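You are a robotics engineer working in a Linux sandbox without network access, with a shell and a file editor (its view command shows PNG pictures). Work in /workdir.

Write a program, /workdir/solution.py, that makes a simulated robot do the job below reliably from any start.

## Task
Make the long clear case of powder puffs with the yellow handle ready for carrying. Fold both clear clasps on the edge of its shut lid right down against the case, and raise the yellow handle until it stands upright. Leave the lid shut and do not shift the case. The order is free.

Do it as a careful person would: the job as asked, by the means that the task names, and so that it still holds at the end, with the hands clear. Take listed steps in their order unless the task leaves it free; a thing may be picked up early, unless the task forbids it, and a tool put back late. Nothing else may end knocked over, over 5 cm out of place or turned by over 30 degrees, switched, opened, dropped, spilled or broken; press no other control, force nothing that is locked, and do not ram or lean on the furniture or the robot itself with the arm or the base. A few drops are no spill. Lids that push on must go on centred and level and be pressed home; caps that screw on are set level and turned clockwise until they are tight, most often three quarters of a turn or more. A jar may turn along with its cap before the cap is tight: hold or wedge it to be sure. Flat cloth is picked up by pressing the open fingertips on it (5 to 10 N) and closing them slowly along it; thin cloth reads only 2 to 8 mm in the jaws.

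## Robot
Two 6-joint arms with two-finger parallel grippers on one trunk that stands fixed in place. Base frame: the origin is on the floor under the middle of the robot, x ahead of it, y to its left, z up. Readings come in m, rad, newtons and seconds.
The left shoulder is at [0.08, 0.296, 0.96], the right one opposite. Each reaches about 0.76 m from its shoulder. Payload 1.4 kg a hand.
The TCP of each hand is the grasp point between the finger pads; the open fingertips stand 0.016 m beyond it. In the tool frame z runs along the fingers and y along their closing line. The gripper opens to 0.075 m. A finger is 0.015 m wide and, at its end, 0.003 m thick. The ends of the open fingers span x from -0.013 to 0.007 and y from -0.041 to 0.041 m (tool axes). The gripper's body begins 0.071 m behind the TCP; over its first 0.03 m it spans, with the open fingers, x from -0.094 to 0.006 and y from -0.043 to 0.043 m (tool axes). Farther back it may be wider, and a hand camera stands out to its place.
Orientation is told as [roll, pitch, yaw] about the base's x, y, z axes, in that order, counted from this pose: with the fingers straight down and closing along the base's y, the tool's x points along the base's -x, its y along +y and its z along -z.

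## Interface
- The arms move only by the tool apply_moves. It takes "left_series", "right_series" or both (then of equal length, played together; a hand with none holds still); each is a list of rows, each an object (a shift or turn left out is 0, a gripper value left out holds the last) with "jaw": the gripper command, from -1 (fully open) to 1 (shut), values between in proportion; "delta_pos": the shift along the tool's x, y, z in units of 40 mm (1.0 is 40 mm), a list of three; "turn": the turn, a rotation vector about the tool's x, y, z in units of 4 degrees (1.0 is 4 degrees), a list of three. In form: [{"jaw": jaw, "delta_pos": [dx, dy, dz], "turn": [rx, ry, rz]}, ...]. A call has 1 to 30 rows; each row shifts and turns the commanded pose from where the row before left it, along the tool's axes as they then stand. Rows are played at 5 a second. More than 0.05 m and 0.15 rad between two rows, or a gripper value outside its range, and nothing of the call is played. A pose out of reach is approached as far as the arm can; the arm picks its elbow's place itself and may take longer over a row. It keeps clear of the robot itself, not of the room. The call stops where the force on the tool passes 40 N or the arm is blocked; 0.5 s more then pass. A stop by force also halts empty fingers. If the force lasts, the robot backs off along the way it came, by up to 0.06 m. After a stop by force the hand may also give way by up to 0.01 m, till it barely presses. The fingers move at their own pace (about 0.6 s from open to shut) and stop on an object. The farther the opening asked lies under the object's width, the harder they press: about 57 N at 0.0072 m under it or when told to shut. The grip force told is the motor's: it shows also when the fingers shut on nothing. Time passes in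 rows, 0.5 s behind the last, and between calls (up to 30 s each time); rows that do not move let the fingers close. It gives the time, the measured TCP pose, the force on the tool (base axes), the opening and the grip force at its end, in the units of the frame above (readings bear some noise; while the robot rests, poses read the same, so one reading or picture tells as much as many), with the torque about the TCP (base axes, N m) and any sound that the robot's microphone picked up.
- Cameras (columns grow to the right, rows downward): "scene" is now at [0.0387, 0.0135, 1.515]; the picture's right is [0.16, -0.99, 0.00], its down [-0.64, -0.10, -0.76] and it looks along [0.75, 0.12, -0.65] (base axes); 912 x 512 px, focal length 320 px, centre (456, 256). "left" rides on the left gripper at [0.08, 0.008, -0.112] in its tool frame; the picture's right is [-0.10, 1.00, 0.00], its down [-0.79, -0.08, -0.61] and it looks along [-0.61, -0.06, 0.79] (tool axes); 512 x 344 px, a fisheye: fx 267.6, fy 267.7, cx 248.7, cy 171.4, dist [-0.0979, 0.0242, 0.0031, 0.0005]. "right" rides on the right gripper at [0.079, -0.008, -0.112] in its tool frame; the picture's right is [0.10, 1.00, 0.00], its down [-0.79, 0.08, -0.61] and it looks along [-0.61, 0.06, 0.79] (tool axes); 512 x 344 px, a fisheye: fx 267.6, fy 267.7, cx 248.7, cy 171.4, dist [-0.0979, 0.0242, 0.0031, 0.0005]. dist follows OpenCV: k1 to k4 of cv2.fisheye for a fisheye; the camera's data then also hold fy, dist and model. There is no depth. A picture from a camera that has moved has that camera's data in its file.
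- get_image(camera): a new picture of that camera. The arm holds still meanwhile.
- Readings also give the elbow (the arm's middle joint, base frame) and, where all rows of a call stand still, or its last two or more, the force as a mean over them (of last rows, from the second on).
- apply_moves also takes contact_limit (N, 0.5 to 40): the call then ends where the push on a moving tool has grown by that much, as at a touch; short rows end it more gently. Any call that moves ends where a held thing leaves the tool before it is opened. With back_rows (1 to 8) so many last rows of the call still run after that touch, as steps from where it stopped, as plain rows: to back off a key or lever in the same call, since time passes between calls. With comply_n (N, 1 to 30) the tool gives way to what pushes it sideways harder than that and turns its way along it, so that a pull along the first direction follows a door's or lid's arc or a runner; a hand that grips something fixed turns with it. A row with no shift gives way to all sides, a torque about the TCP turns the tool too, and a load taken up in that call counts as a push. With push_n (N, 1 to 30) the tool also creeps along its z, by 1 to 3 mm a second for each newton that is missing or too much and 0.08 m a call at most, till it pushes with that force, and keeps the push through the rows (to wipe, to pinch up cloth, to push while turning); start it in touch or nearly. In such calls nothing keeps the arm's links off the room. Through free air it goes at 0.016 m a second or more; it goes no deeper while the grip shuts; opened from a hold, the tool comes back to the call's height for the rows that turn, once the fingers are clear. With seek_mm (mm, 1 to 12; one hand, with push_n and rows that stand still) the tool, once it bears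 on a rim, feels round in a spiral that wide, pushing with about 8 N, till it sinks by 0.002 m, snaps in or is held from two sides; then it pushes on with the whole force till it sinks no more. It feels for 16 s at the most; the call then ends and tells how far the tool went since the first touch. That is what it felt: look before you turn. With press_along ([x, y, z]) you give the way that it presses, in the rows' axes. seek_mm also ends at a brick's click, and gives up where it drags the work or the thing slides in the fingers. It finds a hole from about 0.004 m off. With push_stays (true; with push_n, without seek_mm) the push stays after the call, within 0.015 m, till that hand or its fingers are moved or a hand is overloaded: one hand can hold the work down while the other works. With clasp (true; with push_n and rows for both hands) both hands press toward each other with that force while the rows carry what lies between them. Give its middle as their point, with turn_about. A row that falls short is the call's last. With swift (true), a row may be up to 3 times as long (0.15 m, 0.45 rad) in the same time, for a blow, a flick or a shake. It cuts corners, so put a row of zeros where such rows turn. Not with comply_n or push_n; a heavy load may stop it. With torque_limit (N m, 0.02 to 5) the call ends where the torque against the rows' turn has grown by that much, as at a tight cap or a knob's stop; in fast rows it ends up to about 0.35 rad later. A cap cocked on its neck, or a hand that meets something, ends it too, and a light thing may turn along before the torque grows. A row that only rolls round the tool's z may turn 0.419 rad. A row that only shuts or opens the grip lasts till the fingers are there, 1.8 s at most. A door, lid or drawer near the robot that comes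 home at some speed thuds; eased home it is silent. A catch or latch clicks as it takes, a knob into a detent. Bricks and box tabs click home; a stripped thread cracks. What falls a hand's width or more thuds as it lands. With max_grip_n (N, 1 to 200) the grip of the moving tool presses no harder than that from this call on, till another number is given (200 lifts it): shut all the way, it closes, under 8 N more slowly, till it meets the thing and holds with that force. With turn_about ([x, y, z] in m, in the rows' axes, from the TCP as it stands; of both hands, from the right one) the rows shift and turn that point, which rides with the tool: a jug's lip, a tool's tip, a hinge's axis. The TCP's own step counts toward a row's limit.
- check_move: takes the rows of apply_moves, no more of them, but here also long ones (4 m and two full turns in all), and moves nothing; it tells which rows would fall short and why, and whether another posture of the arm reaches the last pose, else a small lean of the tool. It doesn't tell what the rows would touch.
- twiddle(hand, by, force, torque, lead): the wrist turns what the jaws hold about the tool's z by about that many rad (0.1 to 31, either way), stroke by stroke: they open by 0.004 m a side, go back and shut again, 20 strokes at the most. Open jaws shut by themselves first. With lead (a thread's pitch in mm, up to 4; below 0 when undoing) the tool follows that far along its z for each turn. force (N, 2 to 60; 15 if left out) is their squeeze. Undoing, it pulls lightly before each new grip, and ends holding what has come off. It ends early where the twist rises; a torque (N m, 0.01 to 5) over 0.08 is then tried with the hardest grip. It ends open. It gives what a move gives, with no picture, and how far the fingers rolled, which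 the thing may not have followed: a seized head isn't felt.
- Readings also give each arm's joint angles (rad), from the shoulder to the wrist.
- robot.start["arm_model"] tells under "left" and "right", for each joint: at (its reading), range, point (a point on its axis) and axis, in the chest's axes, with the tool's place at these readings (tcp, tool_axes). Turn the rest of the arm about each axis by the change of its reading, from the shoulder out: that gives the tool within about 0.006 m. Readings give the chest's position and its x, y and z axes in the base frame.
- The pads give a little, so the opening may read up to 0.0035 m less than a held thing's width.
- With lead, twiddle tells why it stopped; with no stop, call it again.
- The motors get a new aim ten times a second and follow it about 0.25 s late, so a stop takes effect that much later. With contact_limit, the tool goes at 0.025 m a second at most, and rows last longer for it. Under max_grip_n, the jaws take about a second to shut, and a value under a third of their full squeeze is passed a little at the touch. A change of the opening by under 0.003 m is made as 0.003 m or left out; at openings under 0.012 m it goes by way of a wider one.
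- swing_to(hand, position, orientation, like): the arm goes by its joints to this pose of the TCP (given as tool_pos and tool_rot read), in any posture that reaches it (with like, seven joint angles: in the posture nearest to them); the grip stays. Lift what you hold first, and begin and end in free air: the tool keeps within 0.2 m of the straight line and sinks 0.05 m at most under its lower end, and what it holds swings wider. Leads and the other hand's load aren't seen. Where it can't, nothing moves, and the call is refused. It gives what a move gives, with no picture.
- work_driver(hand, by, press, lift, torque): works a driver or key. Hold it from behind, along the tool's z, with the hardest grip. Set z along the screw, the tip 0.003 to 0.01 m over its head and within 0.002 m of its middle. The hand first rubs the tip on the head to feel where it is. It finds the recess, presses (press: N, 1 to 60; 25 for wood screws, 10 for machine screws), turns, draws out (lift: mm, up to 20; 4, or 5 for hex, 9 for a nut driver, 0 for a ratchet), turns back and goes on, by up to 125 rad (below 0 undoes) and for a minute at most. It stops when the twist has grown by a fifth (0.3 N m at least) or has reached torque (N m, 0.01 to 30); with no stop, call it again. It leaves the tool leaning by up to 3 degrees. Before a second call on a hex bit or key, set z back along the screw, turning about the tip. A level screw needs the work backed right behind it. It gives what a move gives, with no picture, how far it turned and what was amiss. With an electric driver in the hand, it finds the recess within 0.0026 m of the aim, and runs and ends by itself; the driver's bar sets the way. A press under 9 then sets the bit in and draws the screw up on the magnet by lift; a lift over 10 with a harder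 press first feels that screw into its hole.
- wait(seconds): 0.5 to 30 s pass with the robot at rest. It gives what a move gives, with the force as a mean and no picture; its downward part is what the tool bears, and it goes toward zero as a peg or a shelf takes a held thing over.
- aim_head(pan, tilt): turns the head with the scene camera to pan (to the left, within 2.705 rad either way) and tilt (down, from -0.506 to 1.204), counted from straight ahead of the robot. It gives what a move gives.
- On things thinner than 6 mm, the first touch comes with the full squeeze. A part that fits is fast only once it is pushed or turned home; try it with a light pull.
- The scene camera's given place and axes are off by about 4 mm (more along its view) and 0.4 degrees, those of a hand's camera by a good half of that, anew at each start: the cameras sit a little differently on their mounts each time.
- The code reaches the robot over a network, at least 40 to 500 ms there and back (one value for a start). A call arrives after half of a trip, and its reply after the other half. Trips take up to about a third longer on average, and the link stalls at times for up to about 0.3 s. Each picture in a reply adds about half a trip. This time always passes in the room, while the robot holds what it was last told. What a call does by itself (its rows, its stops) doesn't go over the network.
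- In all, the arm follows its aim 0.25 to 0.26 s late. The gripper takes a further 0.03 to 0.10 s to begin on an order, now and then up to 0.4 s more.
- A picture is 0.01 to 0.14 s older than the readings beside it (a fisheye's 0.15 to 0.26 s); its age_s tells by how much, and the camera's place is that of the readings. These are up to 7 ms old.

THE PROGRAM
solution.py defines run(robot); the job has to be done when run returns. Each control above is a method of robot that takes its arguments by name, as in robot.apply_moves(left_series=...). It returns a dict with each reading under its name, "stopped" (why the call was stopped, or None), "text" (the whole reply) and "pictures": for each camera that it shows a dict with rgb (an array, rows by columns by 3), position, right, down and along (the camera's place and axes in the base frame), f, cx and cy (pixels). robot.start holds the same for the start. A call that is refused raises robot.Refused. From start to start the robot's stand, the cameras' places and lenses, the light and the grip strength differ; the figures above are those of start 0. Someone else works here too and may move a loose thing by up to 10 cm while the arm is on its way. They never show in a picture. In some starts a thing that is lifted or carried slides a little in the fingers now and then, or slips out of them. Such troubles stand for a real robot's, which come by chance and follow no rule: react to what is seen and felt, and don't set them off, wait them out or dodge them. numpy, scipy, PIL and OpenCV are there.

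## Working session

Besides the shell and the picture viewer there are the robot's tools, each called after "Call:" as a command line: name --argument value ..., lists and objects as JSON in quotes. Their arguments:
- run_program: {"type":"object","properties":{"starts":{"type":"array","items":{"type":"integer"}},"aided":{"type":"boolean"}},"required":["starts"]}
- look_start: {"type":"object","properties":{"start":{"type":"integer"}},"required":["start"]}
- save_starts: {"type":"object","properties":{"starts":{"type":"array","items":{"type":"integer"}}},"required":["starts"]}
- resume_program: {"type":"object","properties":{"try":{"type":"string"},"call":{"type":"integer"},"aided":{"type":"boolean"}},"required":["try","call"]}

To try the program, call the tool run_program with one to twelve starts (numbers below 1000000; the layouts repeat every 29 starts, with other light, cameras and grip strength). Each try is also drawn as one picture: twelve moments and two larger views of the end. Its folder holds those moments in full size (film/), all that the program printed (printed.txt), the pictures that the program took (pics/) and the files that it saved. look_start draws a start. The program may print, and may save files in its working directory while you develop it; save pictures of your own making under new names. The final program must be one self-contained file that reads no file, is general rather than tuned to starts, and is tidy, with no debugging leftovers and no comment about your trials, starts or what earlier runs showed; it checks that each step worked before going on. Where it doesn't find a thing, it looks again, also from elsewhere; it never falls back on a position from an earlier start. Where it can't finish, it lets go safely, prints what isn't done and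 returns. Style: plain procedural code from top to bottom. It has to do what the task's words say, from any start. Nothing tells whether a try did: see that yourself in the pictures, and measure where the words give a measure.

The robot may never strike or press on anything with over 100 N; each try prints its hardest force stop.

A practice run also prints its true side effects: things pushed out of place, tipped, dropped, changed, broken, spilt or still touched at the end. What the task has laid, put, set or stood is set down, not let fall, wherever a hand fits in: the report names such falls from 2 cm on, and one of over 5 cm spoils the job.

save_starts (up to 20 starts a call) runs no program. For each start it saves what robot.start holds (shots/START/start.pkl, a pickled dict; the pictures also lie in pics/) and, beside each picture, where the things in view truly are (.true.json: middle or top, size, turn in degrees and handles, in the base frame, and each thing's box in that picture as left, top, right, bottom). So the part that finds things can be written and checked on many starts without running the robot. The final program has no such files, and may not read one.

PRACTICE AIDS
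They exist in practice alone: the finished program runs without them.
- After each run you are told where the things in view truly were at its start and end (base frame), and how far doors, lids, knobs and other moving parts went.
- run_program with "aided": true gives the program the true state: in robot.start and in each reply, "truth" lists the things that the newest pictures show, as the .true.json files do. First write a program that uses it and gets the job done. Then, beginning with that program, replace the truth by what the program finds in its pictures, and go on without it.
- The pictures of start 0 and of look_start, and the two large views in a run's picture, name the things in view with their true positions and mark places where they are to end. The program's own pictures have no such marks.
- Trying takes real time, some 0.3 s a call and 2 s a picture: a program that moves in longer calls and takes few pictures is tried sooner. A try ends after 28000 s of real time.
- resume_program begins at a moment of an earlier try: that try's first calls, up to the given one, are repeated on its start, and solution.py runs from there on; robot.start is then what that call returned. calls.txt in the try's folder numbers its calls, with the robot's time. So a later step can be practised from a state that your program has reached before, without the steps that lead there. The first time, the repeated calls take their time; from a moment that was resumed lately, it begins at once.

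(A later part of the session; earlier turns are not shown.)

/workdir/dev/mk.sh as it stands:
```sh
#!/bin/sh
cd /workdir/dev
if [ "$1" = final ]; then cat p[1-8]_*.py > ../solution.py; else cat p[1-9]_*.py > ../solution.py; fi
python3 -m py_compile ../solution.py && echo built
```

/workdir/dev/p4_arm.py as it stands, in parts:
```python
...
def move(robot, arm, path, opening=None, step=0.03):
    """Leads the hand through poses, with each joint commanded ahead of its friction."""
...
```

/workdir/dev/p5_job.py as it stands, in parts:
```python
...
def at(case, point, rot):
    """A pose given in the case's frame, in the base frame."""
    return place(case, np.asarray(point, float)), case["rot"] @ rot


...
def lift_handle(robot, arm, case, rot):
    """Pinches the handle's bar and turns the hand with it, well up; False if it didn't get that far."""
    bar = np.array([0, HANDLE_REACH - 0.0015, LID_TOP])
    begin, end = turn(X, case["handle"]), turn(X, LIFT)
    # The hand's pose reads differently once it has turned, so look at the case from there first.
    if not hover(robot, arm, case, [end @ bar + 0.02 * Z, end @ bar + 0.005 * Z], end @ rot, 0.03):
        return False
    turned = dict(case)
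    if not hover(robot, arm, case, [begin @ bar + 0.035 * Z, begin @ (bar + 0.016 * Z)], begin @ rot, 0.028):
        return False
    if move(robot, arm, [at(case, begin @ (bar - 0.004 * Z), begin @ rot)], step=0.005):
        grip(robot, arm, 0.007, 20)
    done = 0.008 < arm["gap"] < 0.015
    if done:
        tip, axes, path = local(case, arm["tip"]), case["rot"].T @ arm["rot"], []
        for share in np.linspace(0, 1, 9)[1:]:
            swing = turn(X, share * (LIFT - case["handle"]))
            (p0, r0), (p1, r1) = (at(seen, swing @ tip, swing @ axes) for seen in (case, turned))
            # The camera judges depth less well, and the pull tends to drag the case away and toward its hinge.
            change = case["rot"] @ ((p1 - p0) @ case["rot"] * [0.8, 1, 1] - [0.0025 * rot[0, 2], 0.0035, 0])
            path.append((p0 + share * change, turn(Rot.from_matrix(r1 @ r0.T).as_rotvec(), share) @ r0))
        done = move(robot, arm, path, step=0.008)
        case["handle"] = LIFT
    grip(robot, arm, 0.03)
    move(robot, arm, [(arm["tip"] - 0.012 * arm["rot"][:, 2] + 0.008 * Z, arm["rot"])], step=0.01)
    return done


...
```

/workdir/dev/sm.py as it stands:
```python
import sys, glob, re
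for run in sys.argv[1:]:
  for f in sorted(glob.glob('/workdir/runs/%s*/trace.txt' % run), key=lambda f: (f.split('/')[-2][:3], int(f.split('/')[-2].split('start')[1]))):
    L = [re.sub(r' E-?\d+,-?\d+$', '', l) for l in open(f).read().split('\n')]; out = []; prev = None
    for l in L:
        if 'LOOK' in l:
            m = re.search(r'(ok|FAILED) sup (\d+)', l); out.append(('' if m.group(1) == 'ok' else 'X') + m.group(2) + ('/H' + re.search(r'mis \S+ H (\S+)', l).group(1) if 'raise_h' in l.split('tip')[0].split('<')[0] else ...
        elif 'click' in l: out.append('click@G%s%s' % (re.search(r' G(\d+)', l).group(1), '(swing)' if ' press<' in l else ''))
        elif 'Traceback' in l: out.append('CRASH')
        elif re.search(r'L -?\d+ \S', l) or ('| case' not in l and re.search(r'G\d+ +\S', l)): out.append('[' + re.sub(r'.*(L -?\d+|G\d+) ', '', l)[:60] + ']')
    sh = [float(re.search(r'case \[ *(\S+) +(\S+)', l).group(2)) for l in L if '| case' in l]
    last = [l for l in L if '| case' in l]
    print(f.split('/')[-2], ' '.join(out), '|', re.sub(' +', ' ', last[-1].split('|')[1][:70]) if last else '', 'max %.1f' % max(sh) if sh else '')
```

```bash
cd /workdir/dev; python3 - <<'EOF'
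s=open('p5_job.py').read()
for old,new in (('''    if move(robot, arm, [at(case, begin @ (bar - 0.004 * Z), begin @ rot)], step=0.005):
''','''    # The fingers come down just wide enough for the bar, so that the outer one stays on top of the lid.
    if move(robot, arm, [at(case, begin @ (bar - 0.004 * Z), begin @ rot)], 0.023, step=0.005):
'''),('done = 0.008 < arm["gap"] < 0.015','done = 0.008 < arm["gap"] < 0.013')):
    assert s.count(old)==1; s=s.replace(old,new)
open('p5_job.py','w').write(s)
EOF
./mk.sh
```

```text
built
```

Call:
run_program --starts '[1,30,613,33,5,24]' --aided true

```text
start 1: the program ran to its end; ended at 139 s after 68 calls; force stops 0; side effects: none; picture: runs/036_start1/film.png
truly, at the start (base frame, m): left clasp middle [0.42, 0.029, 0.817], turned to 74.8 degrees (shut 0.0, open 100.0); right clasp middle [0.524, -0.075, 0.817], turned to 74.8 degrees (shut 0.0, open 100.0); carry handle middle [0.537, 0.042, 0.829], turned to -0.0 degrees (shut 0.0, open 90.0); stained powder puff middle [0.425, 0.101, 0.779]; powder puff middle [0.433, 0.093, 0.778]; powder puff middle [0.443, 0.09, 0.779]; powder puff middle [0.449, 0.085, 0.78]; powder puff middle [0.457, 0.068, 0.777]; powder puff middle [0.466, 0.066, 0.776]; powder puff middle [0.472, 0.061, 0.78]; powder puff middle [0.475, 0.051, 0.777]; powder puff middle [0.49, 0.048, 0.778]; puff case lid middle [0.516, 0.021, 0.822], turned to -0.0 degrees (shut 0.0, open 184.0); powder puff middle [0.49, 0.036, 0.777]; powder puff middle [0.508, 0.033, 0.779]; powder puff middle [0.508, 0.021, 0.777]
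truly, at the end (base frame, m): left clasp middle [0.423, 0.034, 0.807], turned to -0.0 degrees (shut 0.0, open 100.0); right clasp middle [0.53, -0.069, 0.807], turned to -0.0 degrees (shut 0.0, open 100.0); carry handle middle [0.517, 0.024, 0.858], turned to 87.6 degrees (shut 0.0, open 90.0); powder compact lid middle [0.208, 0.579, 0.799], turned to 110.0 degrees (shut 0.0, open 125.0); powder compact middle [0.162, 0.545, 0.756], turned -53.0 degrees; stained powder puff middle [0.423, 0.101, 0.779]; powder puff middle [0.431, 0.093, 0.778]; powder puff middle [0.441, 0.09, 0.779]; powder puff middle [0.447, 0.085, 0.78]; powder puff middle [0.455, 0.069, 0.777]; powder puff middle [0.465, 0.067, 0.776]; powder puff middle [0.471, 0.062, 0.78]; powder puff middle [0.474, 0.052, 0.777]; locking flap middle [0.693, 0.385, 0.893], turned to -0.0 degrees (shut 0.0, open 100.0); powder puff middle [0.489, 0.049, 0.778]
truly, parts that move: left clasp turns from 0 (shut) to 100 (open) degrees: 74.8 at the start, -0 to 74.8 on the way, -0 at the end; right clasp turns from 0 (shut) to 100 (open) degrees: 74.8 at the start, -0 to 74.8 on the way, -0 at the end; carry handle turns from 0 (shut) to 90 (open) degrees: -0 at the start, -0 to 87.6 on the way, 87.6 at the end; puff case lid turns from 0 (shut) to 184 (open) degrees: -0 at the start, -0 to -0 on the way, -0 at the end; powder compact lid turns from 0 (shut) to 125 (open) degrees: 110 at the start, 110 to 110 on the way, 110 at the end; locking flap turns from 0 (shut) to 100 (open) degrees: -0 at the start, -0 to -0 on the way, -0 at the end
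Both clasps clicked shut and the handle stands upright.

start 30: the program ran to its end; ended at 134 s after 70 calls; force stops 0; side effects: none; picture: runs/036_start30/film.png
truly, at the start (base frame, m): left clasp middle [0.42, 0.029, 0.817], turned to 74.8 degrees (shut 0.0, open 100.0); carry handle middle [0.537, 0.042, 0.829], turned to -0.0 degrees (shut 0.0, open 90.0); stained powder puff middle [0.425, 0.101, 0.779]; puff case lid middle [0.516, 0.021, 0.822], turned to -0.0 degrees (shut 0.0, open 184.0); powder puff middle [0.433, 0.093, 0.778]; powder puff middle [0.443, 0.09, 0.779]; powder puff middle [0.449, 0.085, 0.78]; powder puff middle [0.475, 0.051, 0.777]; powder puff middle [0.49, 0.036, 0.777]; powder puff middle [0.457, 0.068, 0.777]; powder puff middle [0.472, 0.061, 0.78]; powder puff middle [0.508, 0.021, 0.777]; powder puff middle [0.466, 0.066, 0.776]; powder puff middle [0.49, 0.048, 0.778]; powder puff middle [0.519, 0.009, 0.775]; powder puff middle [0.508, 0.033, 0.779]
truly, at the end (base frame, m): left clasp middle [0.424, 0.034, 0.807], turned to -0.0 degrees (shut 0.0, open 100.0); right clasp middle [0.53, -0.07, 0.807], turned to -0.0 degrees (shut 0.0, open 100.0); carry handle middle [0.517, 0.023, 0.858], turned to 87.0 degrees (shut 0.0, open 90.0); powder compact lid middle [0.208, 0.579, 0.799], turned to 110.0 degrees (shut 0.0, open 125.0); powder compact middle [0.162, 0.545, 0.756], turned -53.0 degrees; stained powder puff middle [0.424, 0.101, 0.779]; powder puff middle [0.432, 0.092, 0.778]; powder puff middle [0.441, 0.09, 0.779]; powder puff middle [0.448, 0.085, 0.78]; powder puff middle [0.456, 0.069, 0.777]; powder puff middle [0.465, 0.066, 0.776]; swatch tile middle [0.042, 0.622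, 0.753], turned -41.0 degrees; powder puff middle [0.471, 0.061, 0.78]; powder puff middle [0.474, 0.051, 0.777]; locking flap middle [0.693, 0.385, 0.893], turned to -0.0 degrees (shut 0.0, open 100.0); powder puff middle [0.489, 0.049, 0.778]
truly, parts that move: left clasp turns from 0 (shut) to 100 (open) degrees: 74.8 at the start, -0 to 74.8 on the way, -0 at the end; carry handle turns from 0 (shut) to 90 (open) degrees: -0 at the start, -0 to 87 on the way, 87 at the end; puff case lid turns from 0 (shut) to 184 (open) degrees: -0 at the start, -0 to -0 on the way, -0 at the end; powder compact lid turns from 0 (shut) to 125 (open) degrees: 110 at the start, 110 to 110 on the way, 110 at the end; right clasp turns from 0 (shut) to 100 (open) degrees: 74.8 at the start, -0 to 74.8 on the way, -0 at the end; locking flap turns from 0 (shut) to 100 (open) degrees: -0 at the start, -0 to -0 on the way, -0 at the end
Both clasps clicked shut and the handle stands upright.

start 613: the program ran to its end; ended at 150 s after 68 calls; force stops 0; side effects: none; picture: runs/036_start613/film.png
truly, at the start (base frame, m): left clasp middle [0.42, 0.029, 0.817], turned to 74.8 degrees (shut 0.0, open 100.0); right clasp middle [0.524, -0.075, 0.817], turned to 74.8 degrees (shut 0.0, open 100.0); carry handle middle [0.537, 0.042, 0.829], turned to -0.0 degrees (shut 0.0, open 90.0); stained powder puff middle [0.425, 0.101, 0.779]; powder puff middle [0.433, 0.093, 0.778]; powder puff middle [0.443, 0.09, 0.779]; powder puff middle [0.449, 0.085, 0.78]; powder puff middle [0.457, 0.068, 0.777]; powder puff middle [0.466, 0.066, 0.776]; powder puff middle [0.472, 0.061, 0.78]; powder puff middle [0.475, 0.051, 0.777]; powder puff middle [0.49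, 0.048, 0.778]; puff case lid middle [0.516, 0.021, 0.822], turned to -0.0 degrees (shut 0.0, open 184.0); powder puff middle [0.49, 0.036, 0.777]; powder puff middle [0.508, 0.033, 0.779]; powder puff middle [0.508, 0.021, 0.777]
truly, at the end (base frame, m): left clasp middle [0.423, 0.033, 0.807], turned to -0.0 degrees (shut 0.0, open 100.0); right clasp middle [0.53, -0.07, 0.807], turned to -0.0 degrees (shut 0.0, open 100.0); carry handle middle [0.516, 0.022, 0.858], turned to 89.3 degrees (shut 0.0, open 90.0); powder compact lid middle [0.208, 0.579, 0.799], turned to 110.0 degrees (shut 0.0, open 125.0); powder compact middle [0.162, 0.545, 0.756], turned -53.0 degrees; stained powder puff middle [0.423, 0.1, 0.779]; powder puff middle [0.431, 0.091, 0.778]; powder puff middle [0.441, 0.089, 0.779]; powder puff middle [0.447, 0.084, 0.78]; powder puff middle [0.455, 0.068, 0.777]; powder puff middle [0.465, 0.066, 0.776]; swatch tile middle [0.042, 0.622, 0.753], turned -41.0 degrees; powder puff middle [0.471, 0.061, 0.78]; powder puff middle [0.474, 0.051, 0.777]; locking flap middle [0.693, 0.385, 0.893], turned to -0.0 degrees (shut 0.0, open 100.0); powder puff middle [0.489, 0.048, 0.778]
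truly, parts that move: left clasp turns from 0 (shut) to 100 (open) degrees: 74.8 at the start, -0 to 74.8 on the way, -0 at the end; right clasp turns from 0 (shut) to 100 (open) degrees: 74.8 at the start, -0 to 74.8 on the way, -0 at the end; carry handle turns from 0 (shut) to 90 (open) degrees: -0 at the start, -0 to 89.3 on the way, 89.3 at the end; puff case lid turns from 0 (shut) to 184 (open) degrees: -0 at the start, -0 to -0 on the way, -0 at the end; powder compact lid turns from 0 (shut) to 125 (open) degrees: 110 at the start, 110 to 110 on the way, 110 at the end; locking flap turns from 0 (shut) to 100 (open) degrees: -0 at the start, -0 to -0 on the way, -0 at the end
Both clasps clicked shut and the handle stands upright.

start 33: the program ran to its end; ended at 132 s after 69 calls; force stops 0; side effects: none; picture: runs/036_start33/film.png
truly, at the start (base frame, m): left clasp middle [0.42, 0.029, 0.817], turned to 74.8 degrees (shut 0.0, open 100.0); right clasp middle [0.524, -0.075, 0.817], turned to 74.8 degrees (shut 0.0, open 100.0); carry handle middle [0.537, 0.042, 0.829], turned to -0.0 degrees (shut 0.0, open 90.0); stained powder puff middle [0.425, 0.101, 0.779]; powder puff middle [0.433, 0.093, 0.778]; powder puff middle [0.443, 0.09, 0.779]; powder puff middle [0.449, 0.085, 0.78]; powder puff middle [0.457, 0.068, 0.777]; powder puff middle [0.466, 0.066, 0.776]; powder puff middle [0.472, 0.061, 0.78]; powder puff middle [0.475, 0.051, 0.777]; powder puff middle [0.49, 0.048, 0.778]; puff case lid middle [0.516, 0.021, 0.822], turned to -0.0 degrees (shut 0.0, open 184.0); powder puff middle [0.49, 0.036, 0.777]; powder puff middle [0.508, 0.033, 0.779]; powder puff middle [0.508, 0.021, 0.777]
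truly, at the end (base frame, m): left clasp middle [0.425, 0.032, 0.807], turned to -0.0 degrees (shut 0.0, open 100.0); right clasp middle [0.533, -0.069, 0.807], turned to -0.0 degrees (shut 0.0, open 100.0); carry handle middle [0.518, 0.024, 0.858], turned to 86.7 degrees (shut 0.0, open 90.0); powder compact lid middle [0.208, 0.579, 0.799], turned to 110.0 degrees (shut 0.0, open 125.0); powder compact middle [0.162, 0.545, 0.756], turned -53.0 degrees; stained powder puff middle [0.423, 0.099, 0.779]; powder puff middle [0.432, 0.091, 0.778]; powder puff middle [0.441, 0.089, 0.779]; powder puff middle [0.448, 0.084, 0.78]; powder puff middle [0.456, 0.068, 0.777]; swatch tile middle [0.042, 0.622, 0.753], turned -41.0 degrees; powder puff middle [0.465, 0.066, 0.776]; powder puff middle [0.472, 0.061, 0.78]; powder puff middle [0.475, 0.051, 0.777]; locking flap middle [0.693, 0.385, 0.893], turned to -0.0 degrees (shut 0.0, open 100.0); powder puff middle [0.49, 0.049, 0.778]
truly, parts that move: left clasp turns from 0 (shut) to 100 (open) degrees: 74.8 at the start, -0 to 74.8 on the way, -0 at the end; right clasp turns from 0 (shut) to 100 (open) degrees: 74.8 at the start, -0 to 74.8 on the way, -0 at the end; carry handle turns from 0 (shut) to 90 (open) degrees: -0 at the start, -0 to 86.7 on the way, 86.7 at the end; puff case lid turns from 0 (shut) to 184 (open) degrees: -0 at the start, -0 to 0.1 on the way, -0 at the end; powder compact lid turns from 0 (shut) to 125 (open) degrees: 110 at the start, 110 to 110 on the way, 110 at the end; locking flap turns from 0 (shut) to 100 (open) degrees: -0 at the start, -0 to -0 on the way, -0 at the end
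Both clasps clicked shut and the handle stands upright.

start 5: the program ran to its end; ended at 123 s after 68 calls; force stops 0; side effects: none; picture: runs/036_start5/film.png
truly, at the start (base frame, m): left clasp middle [0.317, -0.326, 0.817], turned to 74.8 degrees (shut 0.0, open 100.0); right clasp middle [0.317, -0.474, 0.817], turned to 74.8 degrees (shut 0.0, open 100.0); carry handle middle [0.409, -0.4, 0.829], turned to -0.0 degrees (shut 0.0, open 90.0); puff case lid middle [0.38, -0.4, 0.822], turned to -0.0 degrees (shut 0.0, open 184.0); powder puff middle [0.372, -0.35, 0.777]; powder puff middle [0.377, -0.341, 0.78]; powder puff middle [0.371, -0.325, 0.777]; powder puff middle [0.372, -0.371, 0.777]; powder puff middle [0.377, -0.308, 0.78]; powder puff middle [0.376, -0.333, 0.776]; powder puff middle [0.38, -0.363, 0.778]; powder puff middle [0.372, -0.291, 0.778]; powder puff middle [0.377, -0.299, 0.779]; powder puff middle [0.374, -0.394, 0.777]; powder puff middle [0.382, -0.386, 0.779]; stained powder puff middle [0.372, -0.279, 0.779]
truly, at the end (base frame, m): left clasp middle [0.323, -0.327, 0.807], turned to -0.0 degrees (shut 0.0, open 100.0); right clasp middle [0.327, -0.475, 0.807], turned to -0.0 degrees (shut 0.0, open 100.0); carry handle middle [0.383, -0.399, 0.858], turned to 87.1 degrees (shut 0.0, open 90.0); puff case lid middle [0.381, -0.399, 0.822], turned to -0.0 degrees (shut 0.0, open 184.0); powder puff middle [0.372, -0.37, 0.777]; powder puff middle [0.371, -0.349, 0.777]; powder puff middle [0.377, -0.34, 0.78]; powder puff middle [0.375, -0.393, 0.777]; powder puff middle [0.383, -0.385, 0.779]; powder puff middle [0.381, -0.361, 0.778]; powder puff middle [0.37, -0.324, 0.777]; powder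 puff middle [0.377, -0.42, 0.778]; powder puff middle [0.375, -0.332, 0.776]; powder puff middle [0.375, -0.41, 0.775]; powder puff middle [0.372, -0.429, 0.777]; powder puff middle [0.376, -0.307, 0.78]
truly, parts that move: left clasp turns from 0 (shut) to 100 (open) degrees: 74.8 at the start, -0 to 74.8 on the way, -0 at the end; right clasp turns from 0 (shut) to 100 (open) degrees: 74.8 at the start, -0 to 74.8 on the way, -0 at the end; carry handle turns from 0 (shut) to 90 (open) degrees: -0 at the start, -0 to 87.1 on the way, 87.1 at the end; puff case lid turns from 0 (shut) to 184 (open) degrees: -0 at the start, -0 to -0 on the way, -0 at the end
Both clasps clicked shut and the handle stands upright.

start 24: the program ran to its end; ended at 140 s after 64 calls; force stops 0; side effects: none; picture: runs/036_start24/film.png
truly, at the start (base frame, m): left clasp middle [0.455, 0.065, 0.817], turned to 74.8 degrees (shut 0.0, open 100.0); carry handle middle [0.572, 0.077, 0.829], turned to -0.0 degrees (shut 0.0, open 90.0); stained powder puff middle [0.46, 0.136, 0.779]; powder puff middle [0.468, 0.128, 0.778]; powder puff middle [0.478, 0.125, 0.779]; powder puff middle [0.484, 0.12, 0.78]; powder puff middle [0.492, 0.104, 0.777]; powder puff middle [0.501, 0.101, 0.776]; powder puff middle [0.508, 0.096, 0.78]; powder puff middle [0.51, 0.086, 0.777]; puff case lid middle [0.552, 0.057, 0.822], turned to -0.0 degrees (shut 0.0, open 184.0); powder puff middle [0.525, 0.084, 0.778]; powder puff middle [0.525, 0.071, 0.777]; powder puff middle [0.543, 0.068, 0.779]; powder puff middle [0.543, 0.057, 0.777]; puff case middle [0.55, 0.055, 0.779], turned -45.0 degrees
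truly, at the end (base frame, m): left clasp middle [0.466, 0.072, 0.807], turned to -0.0 degrees (shut 0.0, open 100.0); right clasp middle [0.571, -0.032, 0.807], turned to -0.0 degrees (shut 0.0, open 100.0); carry handle middle [0.559, 0.061, 0.858], turned to 87.5 degrees (shut 0.0, open 90.0); powder compact lid middle [0.243, 0.614, 0.799], turned to 110.0 degrees (shut 0.0, open 125.0); powder compact middle [0.198, 0.58, 0.756], turned -53.0 degrees; stained powder puff middle [0.466, 0.139, 0.779]; powder puff middle [0.474, 0.131, 0.778]; powder puff middle [0.483, 0.128, 0.779]; powder puff middle [0.49, 0.123, 0.78]; powder puff middle [0.498, 0.107, 0.777]; powder puff middle [0.507, 0.104, 0.776]; powder puff middle [0.514, 0.099, 0.78]; powder puff middle [0.516, 0.089, 0.777]
truly, parts that move: left clasp turns from 0 (shut) to 100 (open) degrees: 74.8 at the start, -0 to 74.8 on the way, -0 at the end; carry handle turns from 0 (shut) to 90 (open) degrees: -0 at the start, -0 to 87.5 on the way, 87.5 at the end; puff case lid turns from 0 (shut) to 184 (open) degrees: -0 at the start, -0 to -0 on the way, -0 at the end; powder compact lid turns from 0 (shut) to 125 (open) degrees: 110 at the start, 110 to 110 on the way, 110 at the end; right clasp turns from 0 (shut) to 100 (open) degrees: 74.8 at the start, -0 to 74.8 on the way, -0 at the end
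Both clasps clicked shut and the handle stands upright.
```

```bash
cd /workdir/dev; python3 sm.py 036 | cut -c1-220; grep -h -m1 -B1 "grip<lift_ha" ../runs/036*/trace.txt | cut -c1-150; ./mk.sh final; cp ../solution.py keep/final2.py; grep -cE "pickle|truth|Spy|open\(" ../solution.py; awk 'length > 120' ../solution.py | wc -l; tail -3 ../solution.py
```

```text
036_start1 83 76 64 click@G44(swing) 48 51 click@G44(swing) 57 39 40 44 42 39/H54 43/H80 41/H87 |  case [-1.4 1.4 0. ] 1.2 H 88 C [-0. -0.] L -0 max 1.4
036_start5 89 59 53 click@G33(swing) 55 53 click@G36(swing) 55 43 41 48 49 43/H57 46/H88 |  case [-1. 1. 0.] 1.7 H 87 C [-0. -0.] L -0 max 7.0
036_start24 92 77 67 click@G48(swing) 52 52 click@G42 44 39 38 34 40 40/H54 40/H87 |  case [2.1 6.4 0. ] 0.4 H 88 C [-0. -0.] L -0 max 6.4
036_start30 86 76 67 click@G44(swing) 48 50 click@G33(swing) 58 40 40 45 44 40/H56 41/H77 42/H87 |  case [-0.7 0.7 0. ] 0.8 H 87 C [-0. -0.] L -0 max 3.5
036_start33 92 86 74 click@G35(swing) 50 52 click@G43(swing) 70 37 39 46 43 42/H54 44/H84 44/H87 |  case [-0.7 2.1 0. ] 2.0 H 87 C [-0. -0.] L -0 max 4.9
036_start613 88 85 73 click@G33(swing) 50 50 click@G52(swing) 58 32 38 36 36 35/H54 36/H82 35/H88 |  case [-0.7 0.7 0. ] 1.2 H 89 C [-0. -0.] L -0 max 3.5
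 53 t104 l move<lift_ha    tip [ 1.1 35.4 -5.5] off [1.1 0.9 3.7] F [ 1. -1.  2.] gap 23.4 G0 | case [0.  1.4 0. ] 0.4 H -0 C [-0. -0.] L -0
 54 t106 l grip<lift_ha    tip [ 1.7 36.1 -5.8] off [1.8 1.6 3.5] F [ 0. -1.  2.] gap 10.9 G20 | case [0.  1.4 0. ] 0.0 H -0 C [-0. -0.] L 0
--
 53 t112 l move<lift_ha    tip [ 1.2 35.4 -7.8] off [1.2 1.  1.5] F [7. 3. 1.] gap 22.5 G0 | case [0.7 3.5 0. ] 0.4 H -0 C [-0. -0.] L -0
 54 t114 l grip<lift_ha    tip [ 0.9 35.8 -7.7] off [0.9 1.3 1.5] F [ 3.  1. -0.] gap 11.0 G21 | case [0.7 3.5 0. ] 0.4 H 0 C [-0. -0.] L -0
--
 54 t100 l move<lift_ha    tip [ 1.8 33.8 -5.7] off [ 1.8 -0.5  3.8] F [ 0. -0.  4.] gap 23.6 G0 | case [0.7 3.5 0. ] 0.4 H -0 C [-0. -0.] L -0
 55 t102 l grip<lift_ha    tip [ 3.  35.  -5.6] off [3.  0.6 4. ] F [-1. -0.  3.] gap 11.0 G19 | case [0.7 3.5 0. ] 0.0 H -0 C [-0. -0.] L -0
--
 54 t 99 l move<lift_ha    tip [ 1.6 35.1 -5.3] off [1.6 0.7 3.9] F [1. 0. 3.] gap 23.1 G0 | case [0.7 3.5 0. ] 0.4 H -0 C [-0. -0.] L -0
 55 t101 l grip<lift_ha    tip [ 3.7 36.3 -5. ] off [3.7 1.9 4.2] F [3. 1. 3.] gap 10.9 G19 | case [0.7 4.9 0. ] 0.4 H -0 C [-0. -0.] L -0
--
 57 t 98 r move<lift_ha    tip [-0.3 36.1 -7.4] off [-0.3  1.6  1.7] F [-0.  3.  5.] gap 23.2 G0 | case [1. 7. 0.] 0.0 H -0 C [-0. -0.] L -0
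 58 t100 r grip<lift_ha    tip [-0.3 36.5 -7.3] off [-0.3  2.   1.8] F [-1.  1.  4.] gap 11.0 G19 | case [1. 7. 0.] 0.0 H 0 C [-0. -0.] L -0
--
 52 t111 l move<lift_ha    tip [ 1.2 34.5 -4.9] off [1.2 0.1 4.4] F [-1. -2.  3.] gap 23.3 G0 | case [0.  2.8 0. ] 0.4 H -0 C [-0. -0.] L -0
 53 t113 l grip<lift_ha    tip [ 2.  35.1 -4.6] off [2.1 0.7 4.6] F [-3. -2.  3.] gap 11.0 G19 | case [0.7 3.5 0. ] 0.0 H -0 C [-0. -0.] L 0
built
0
0
    for arm in arms:
        park(robot, arm)
    print("Not done: " + ", ".join(undone) if undone else "Both clasps clicked shut and the handle stands upright.")
```

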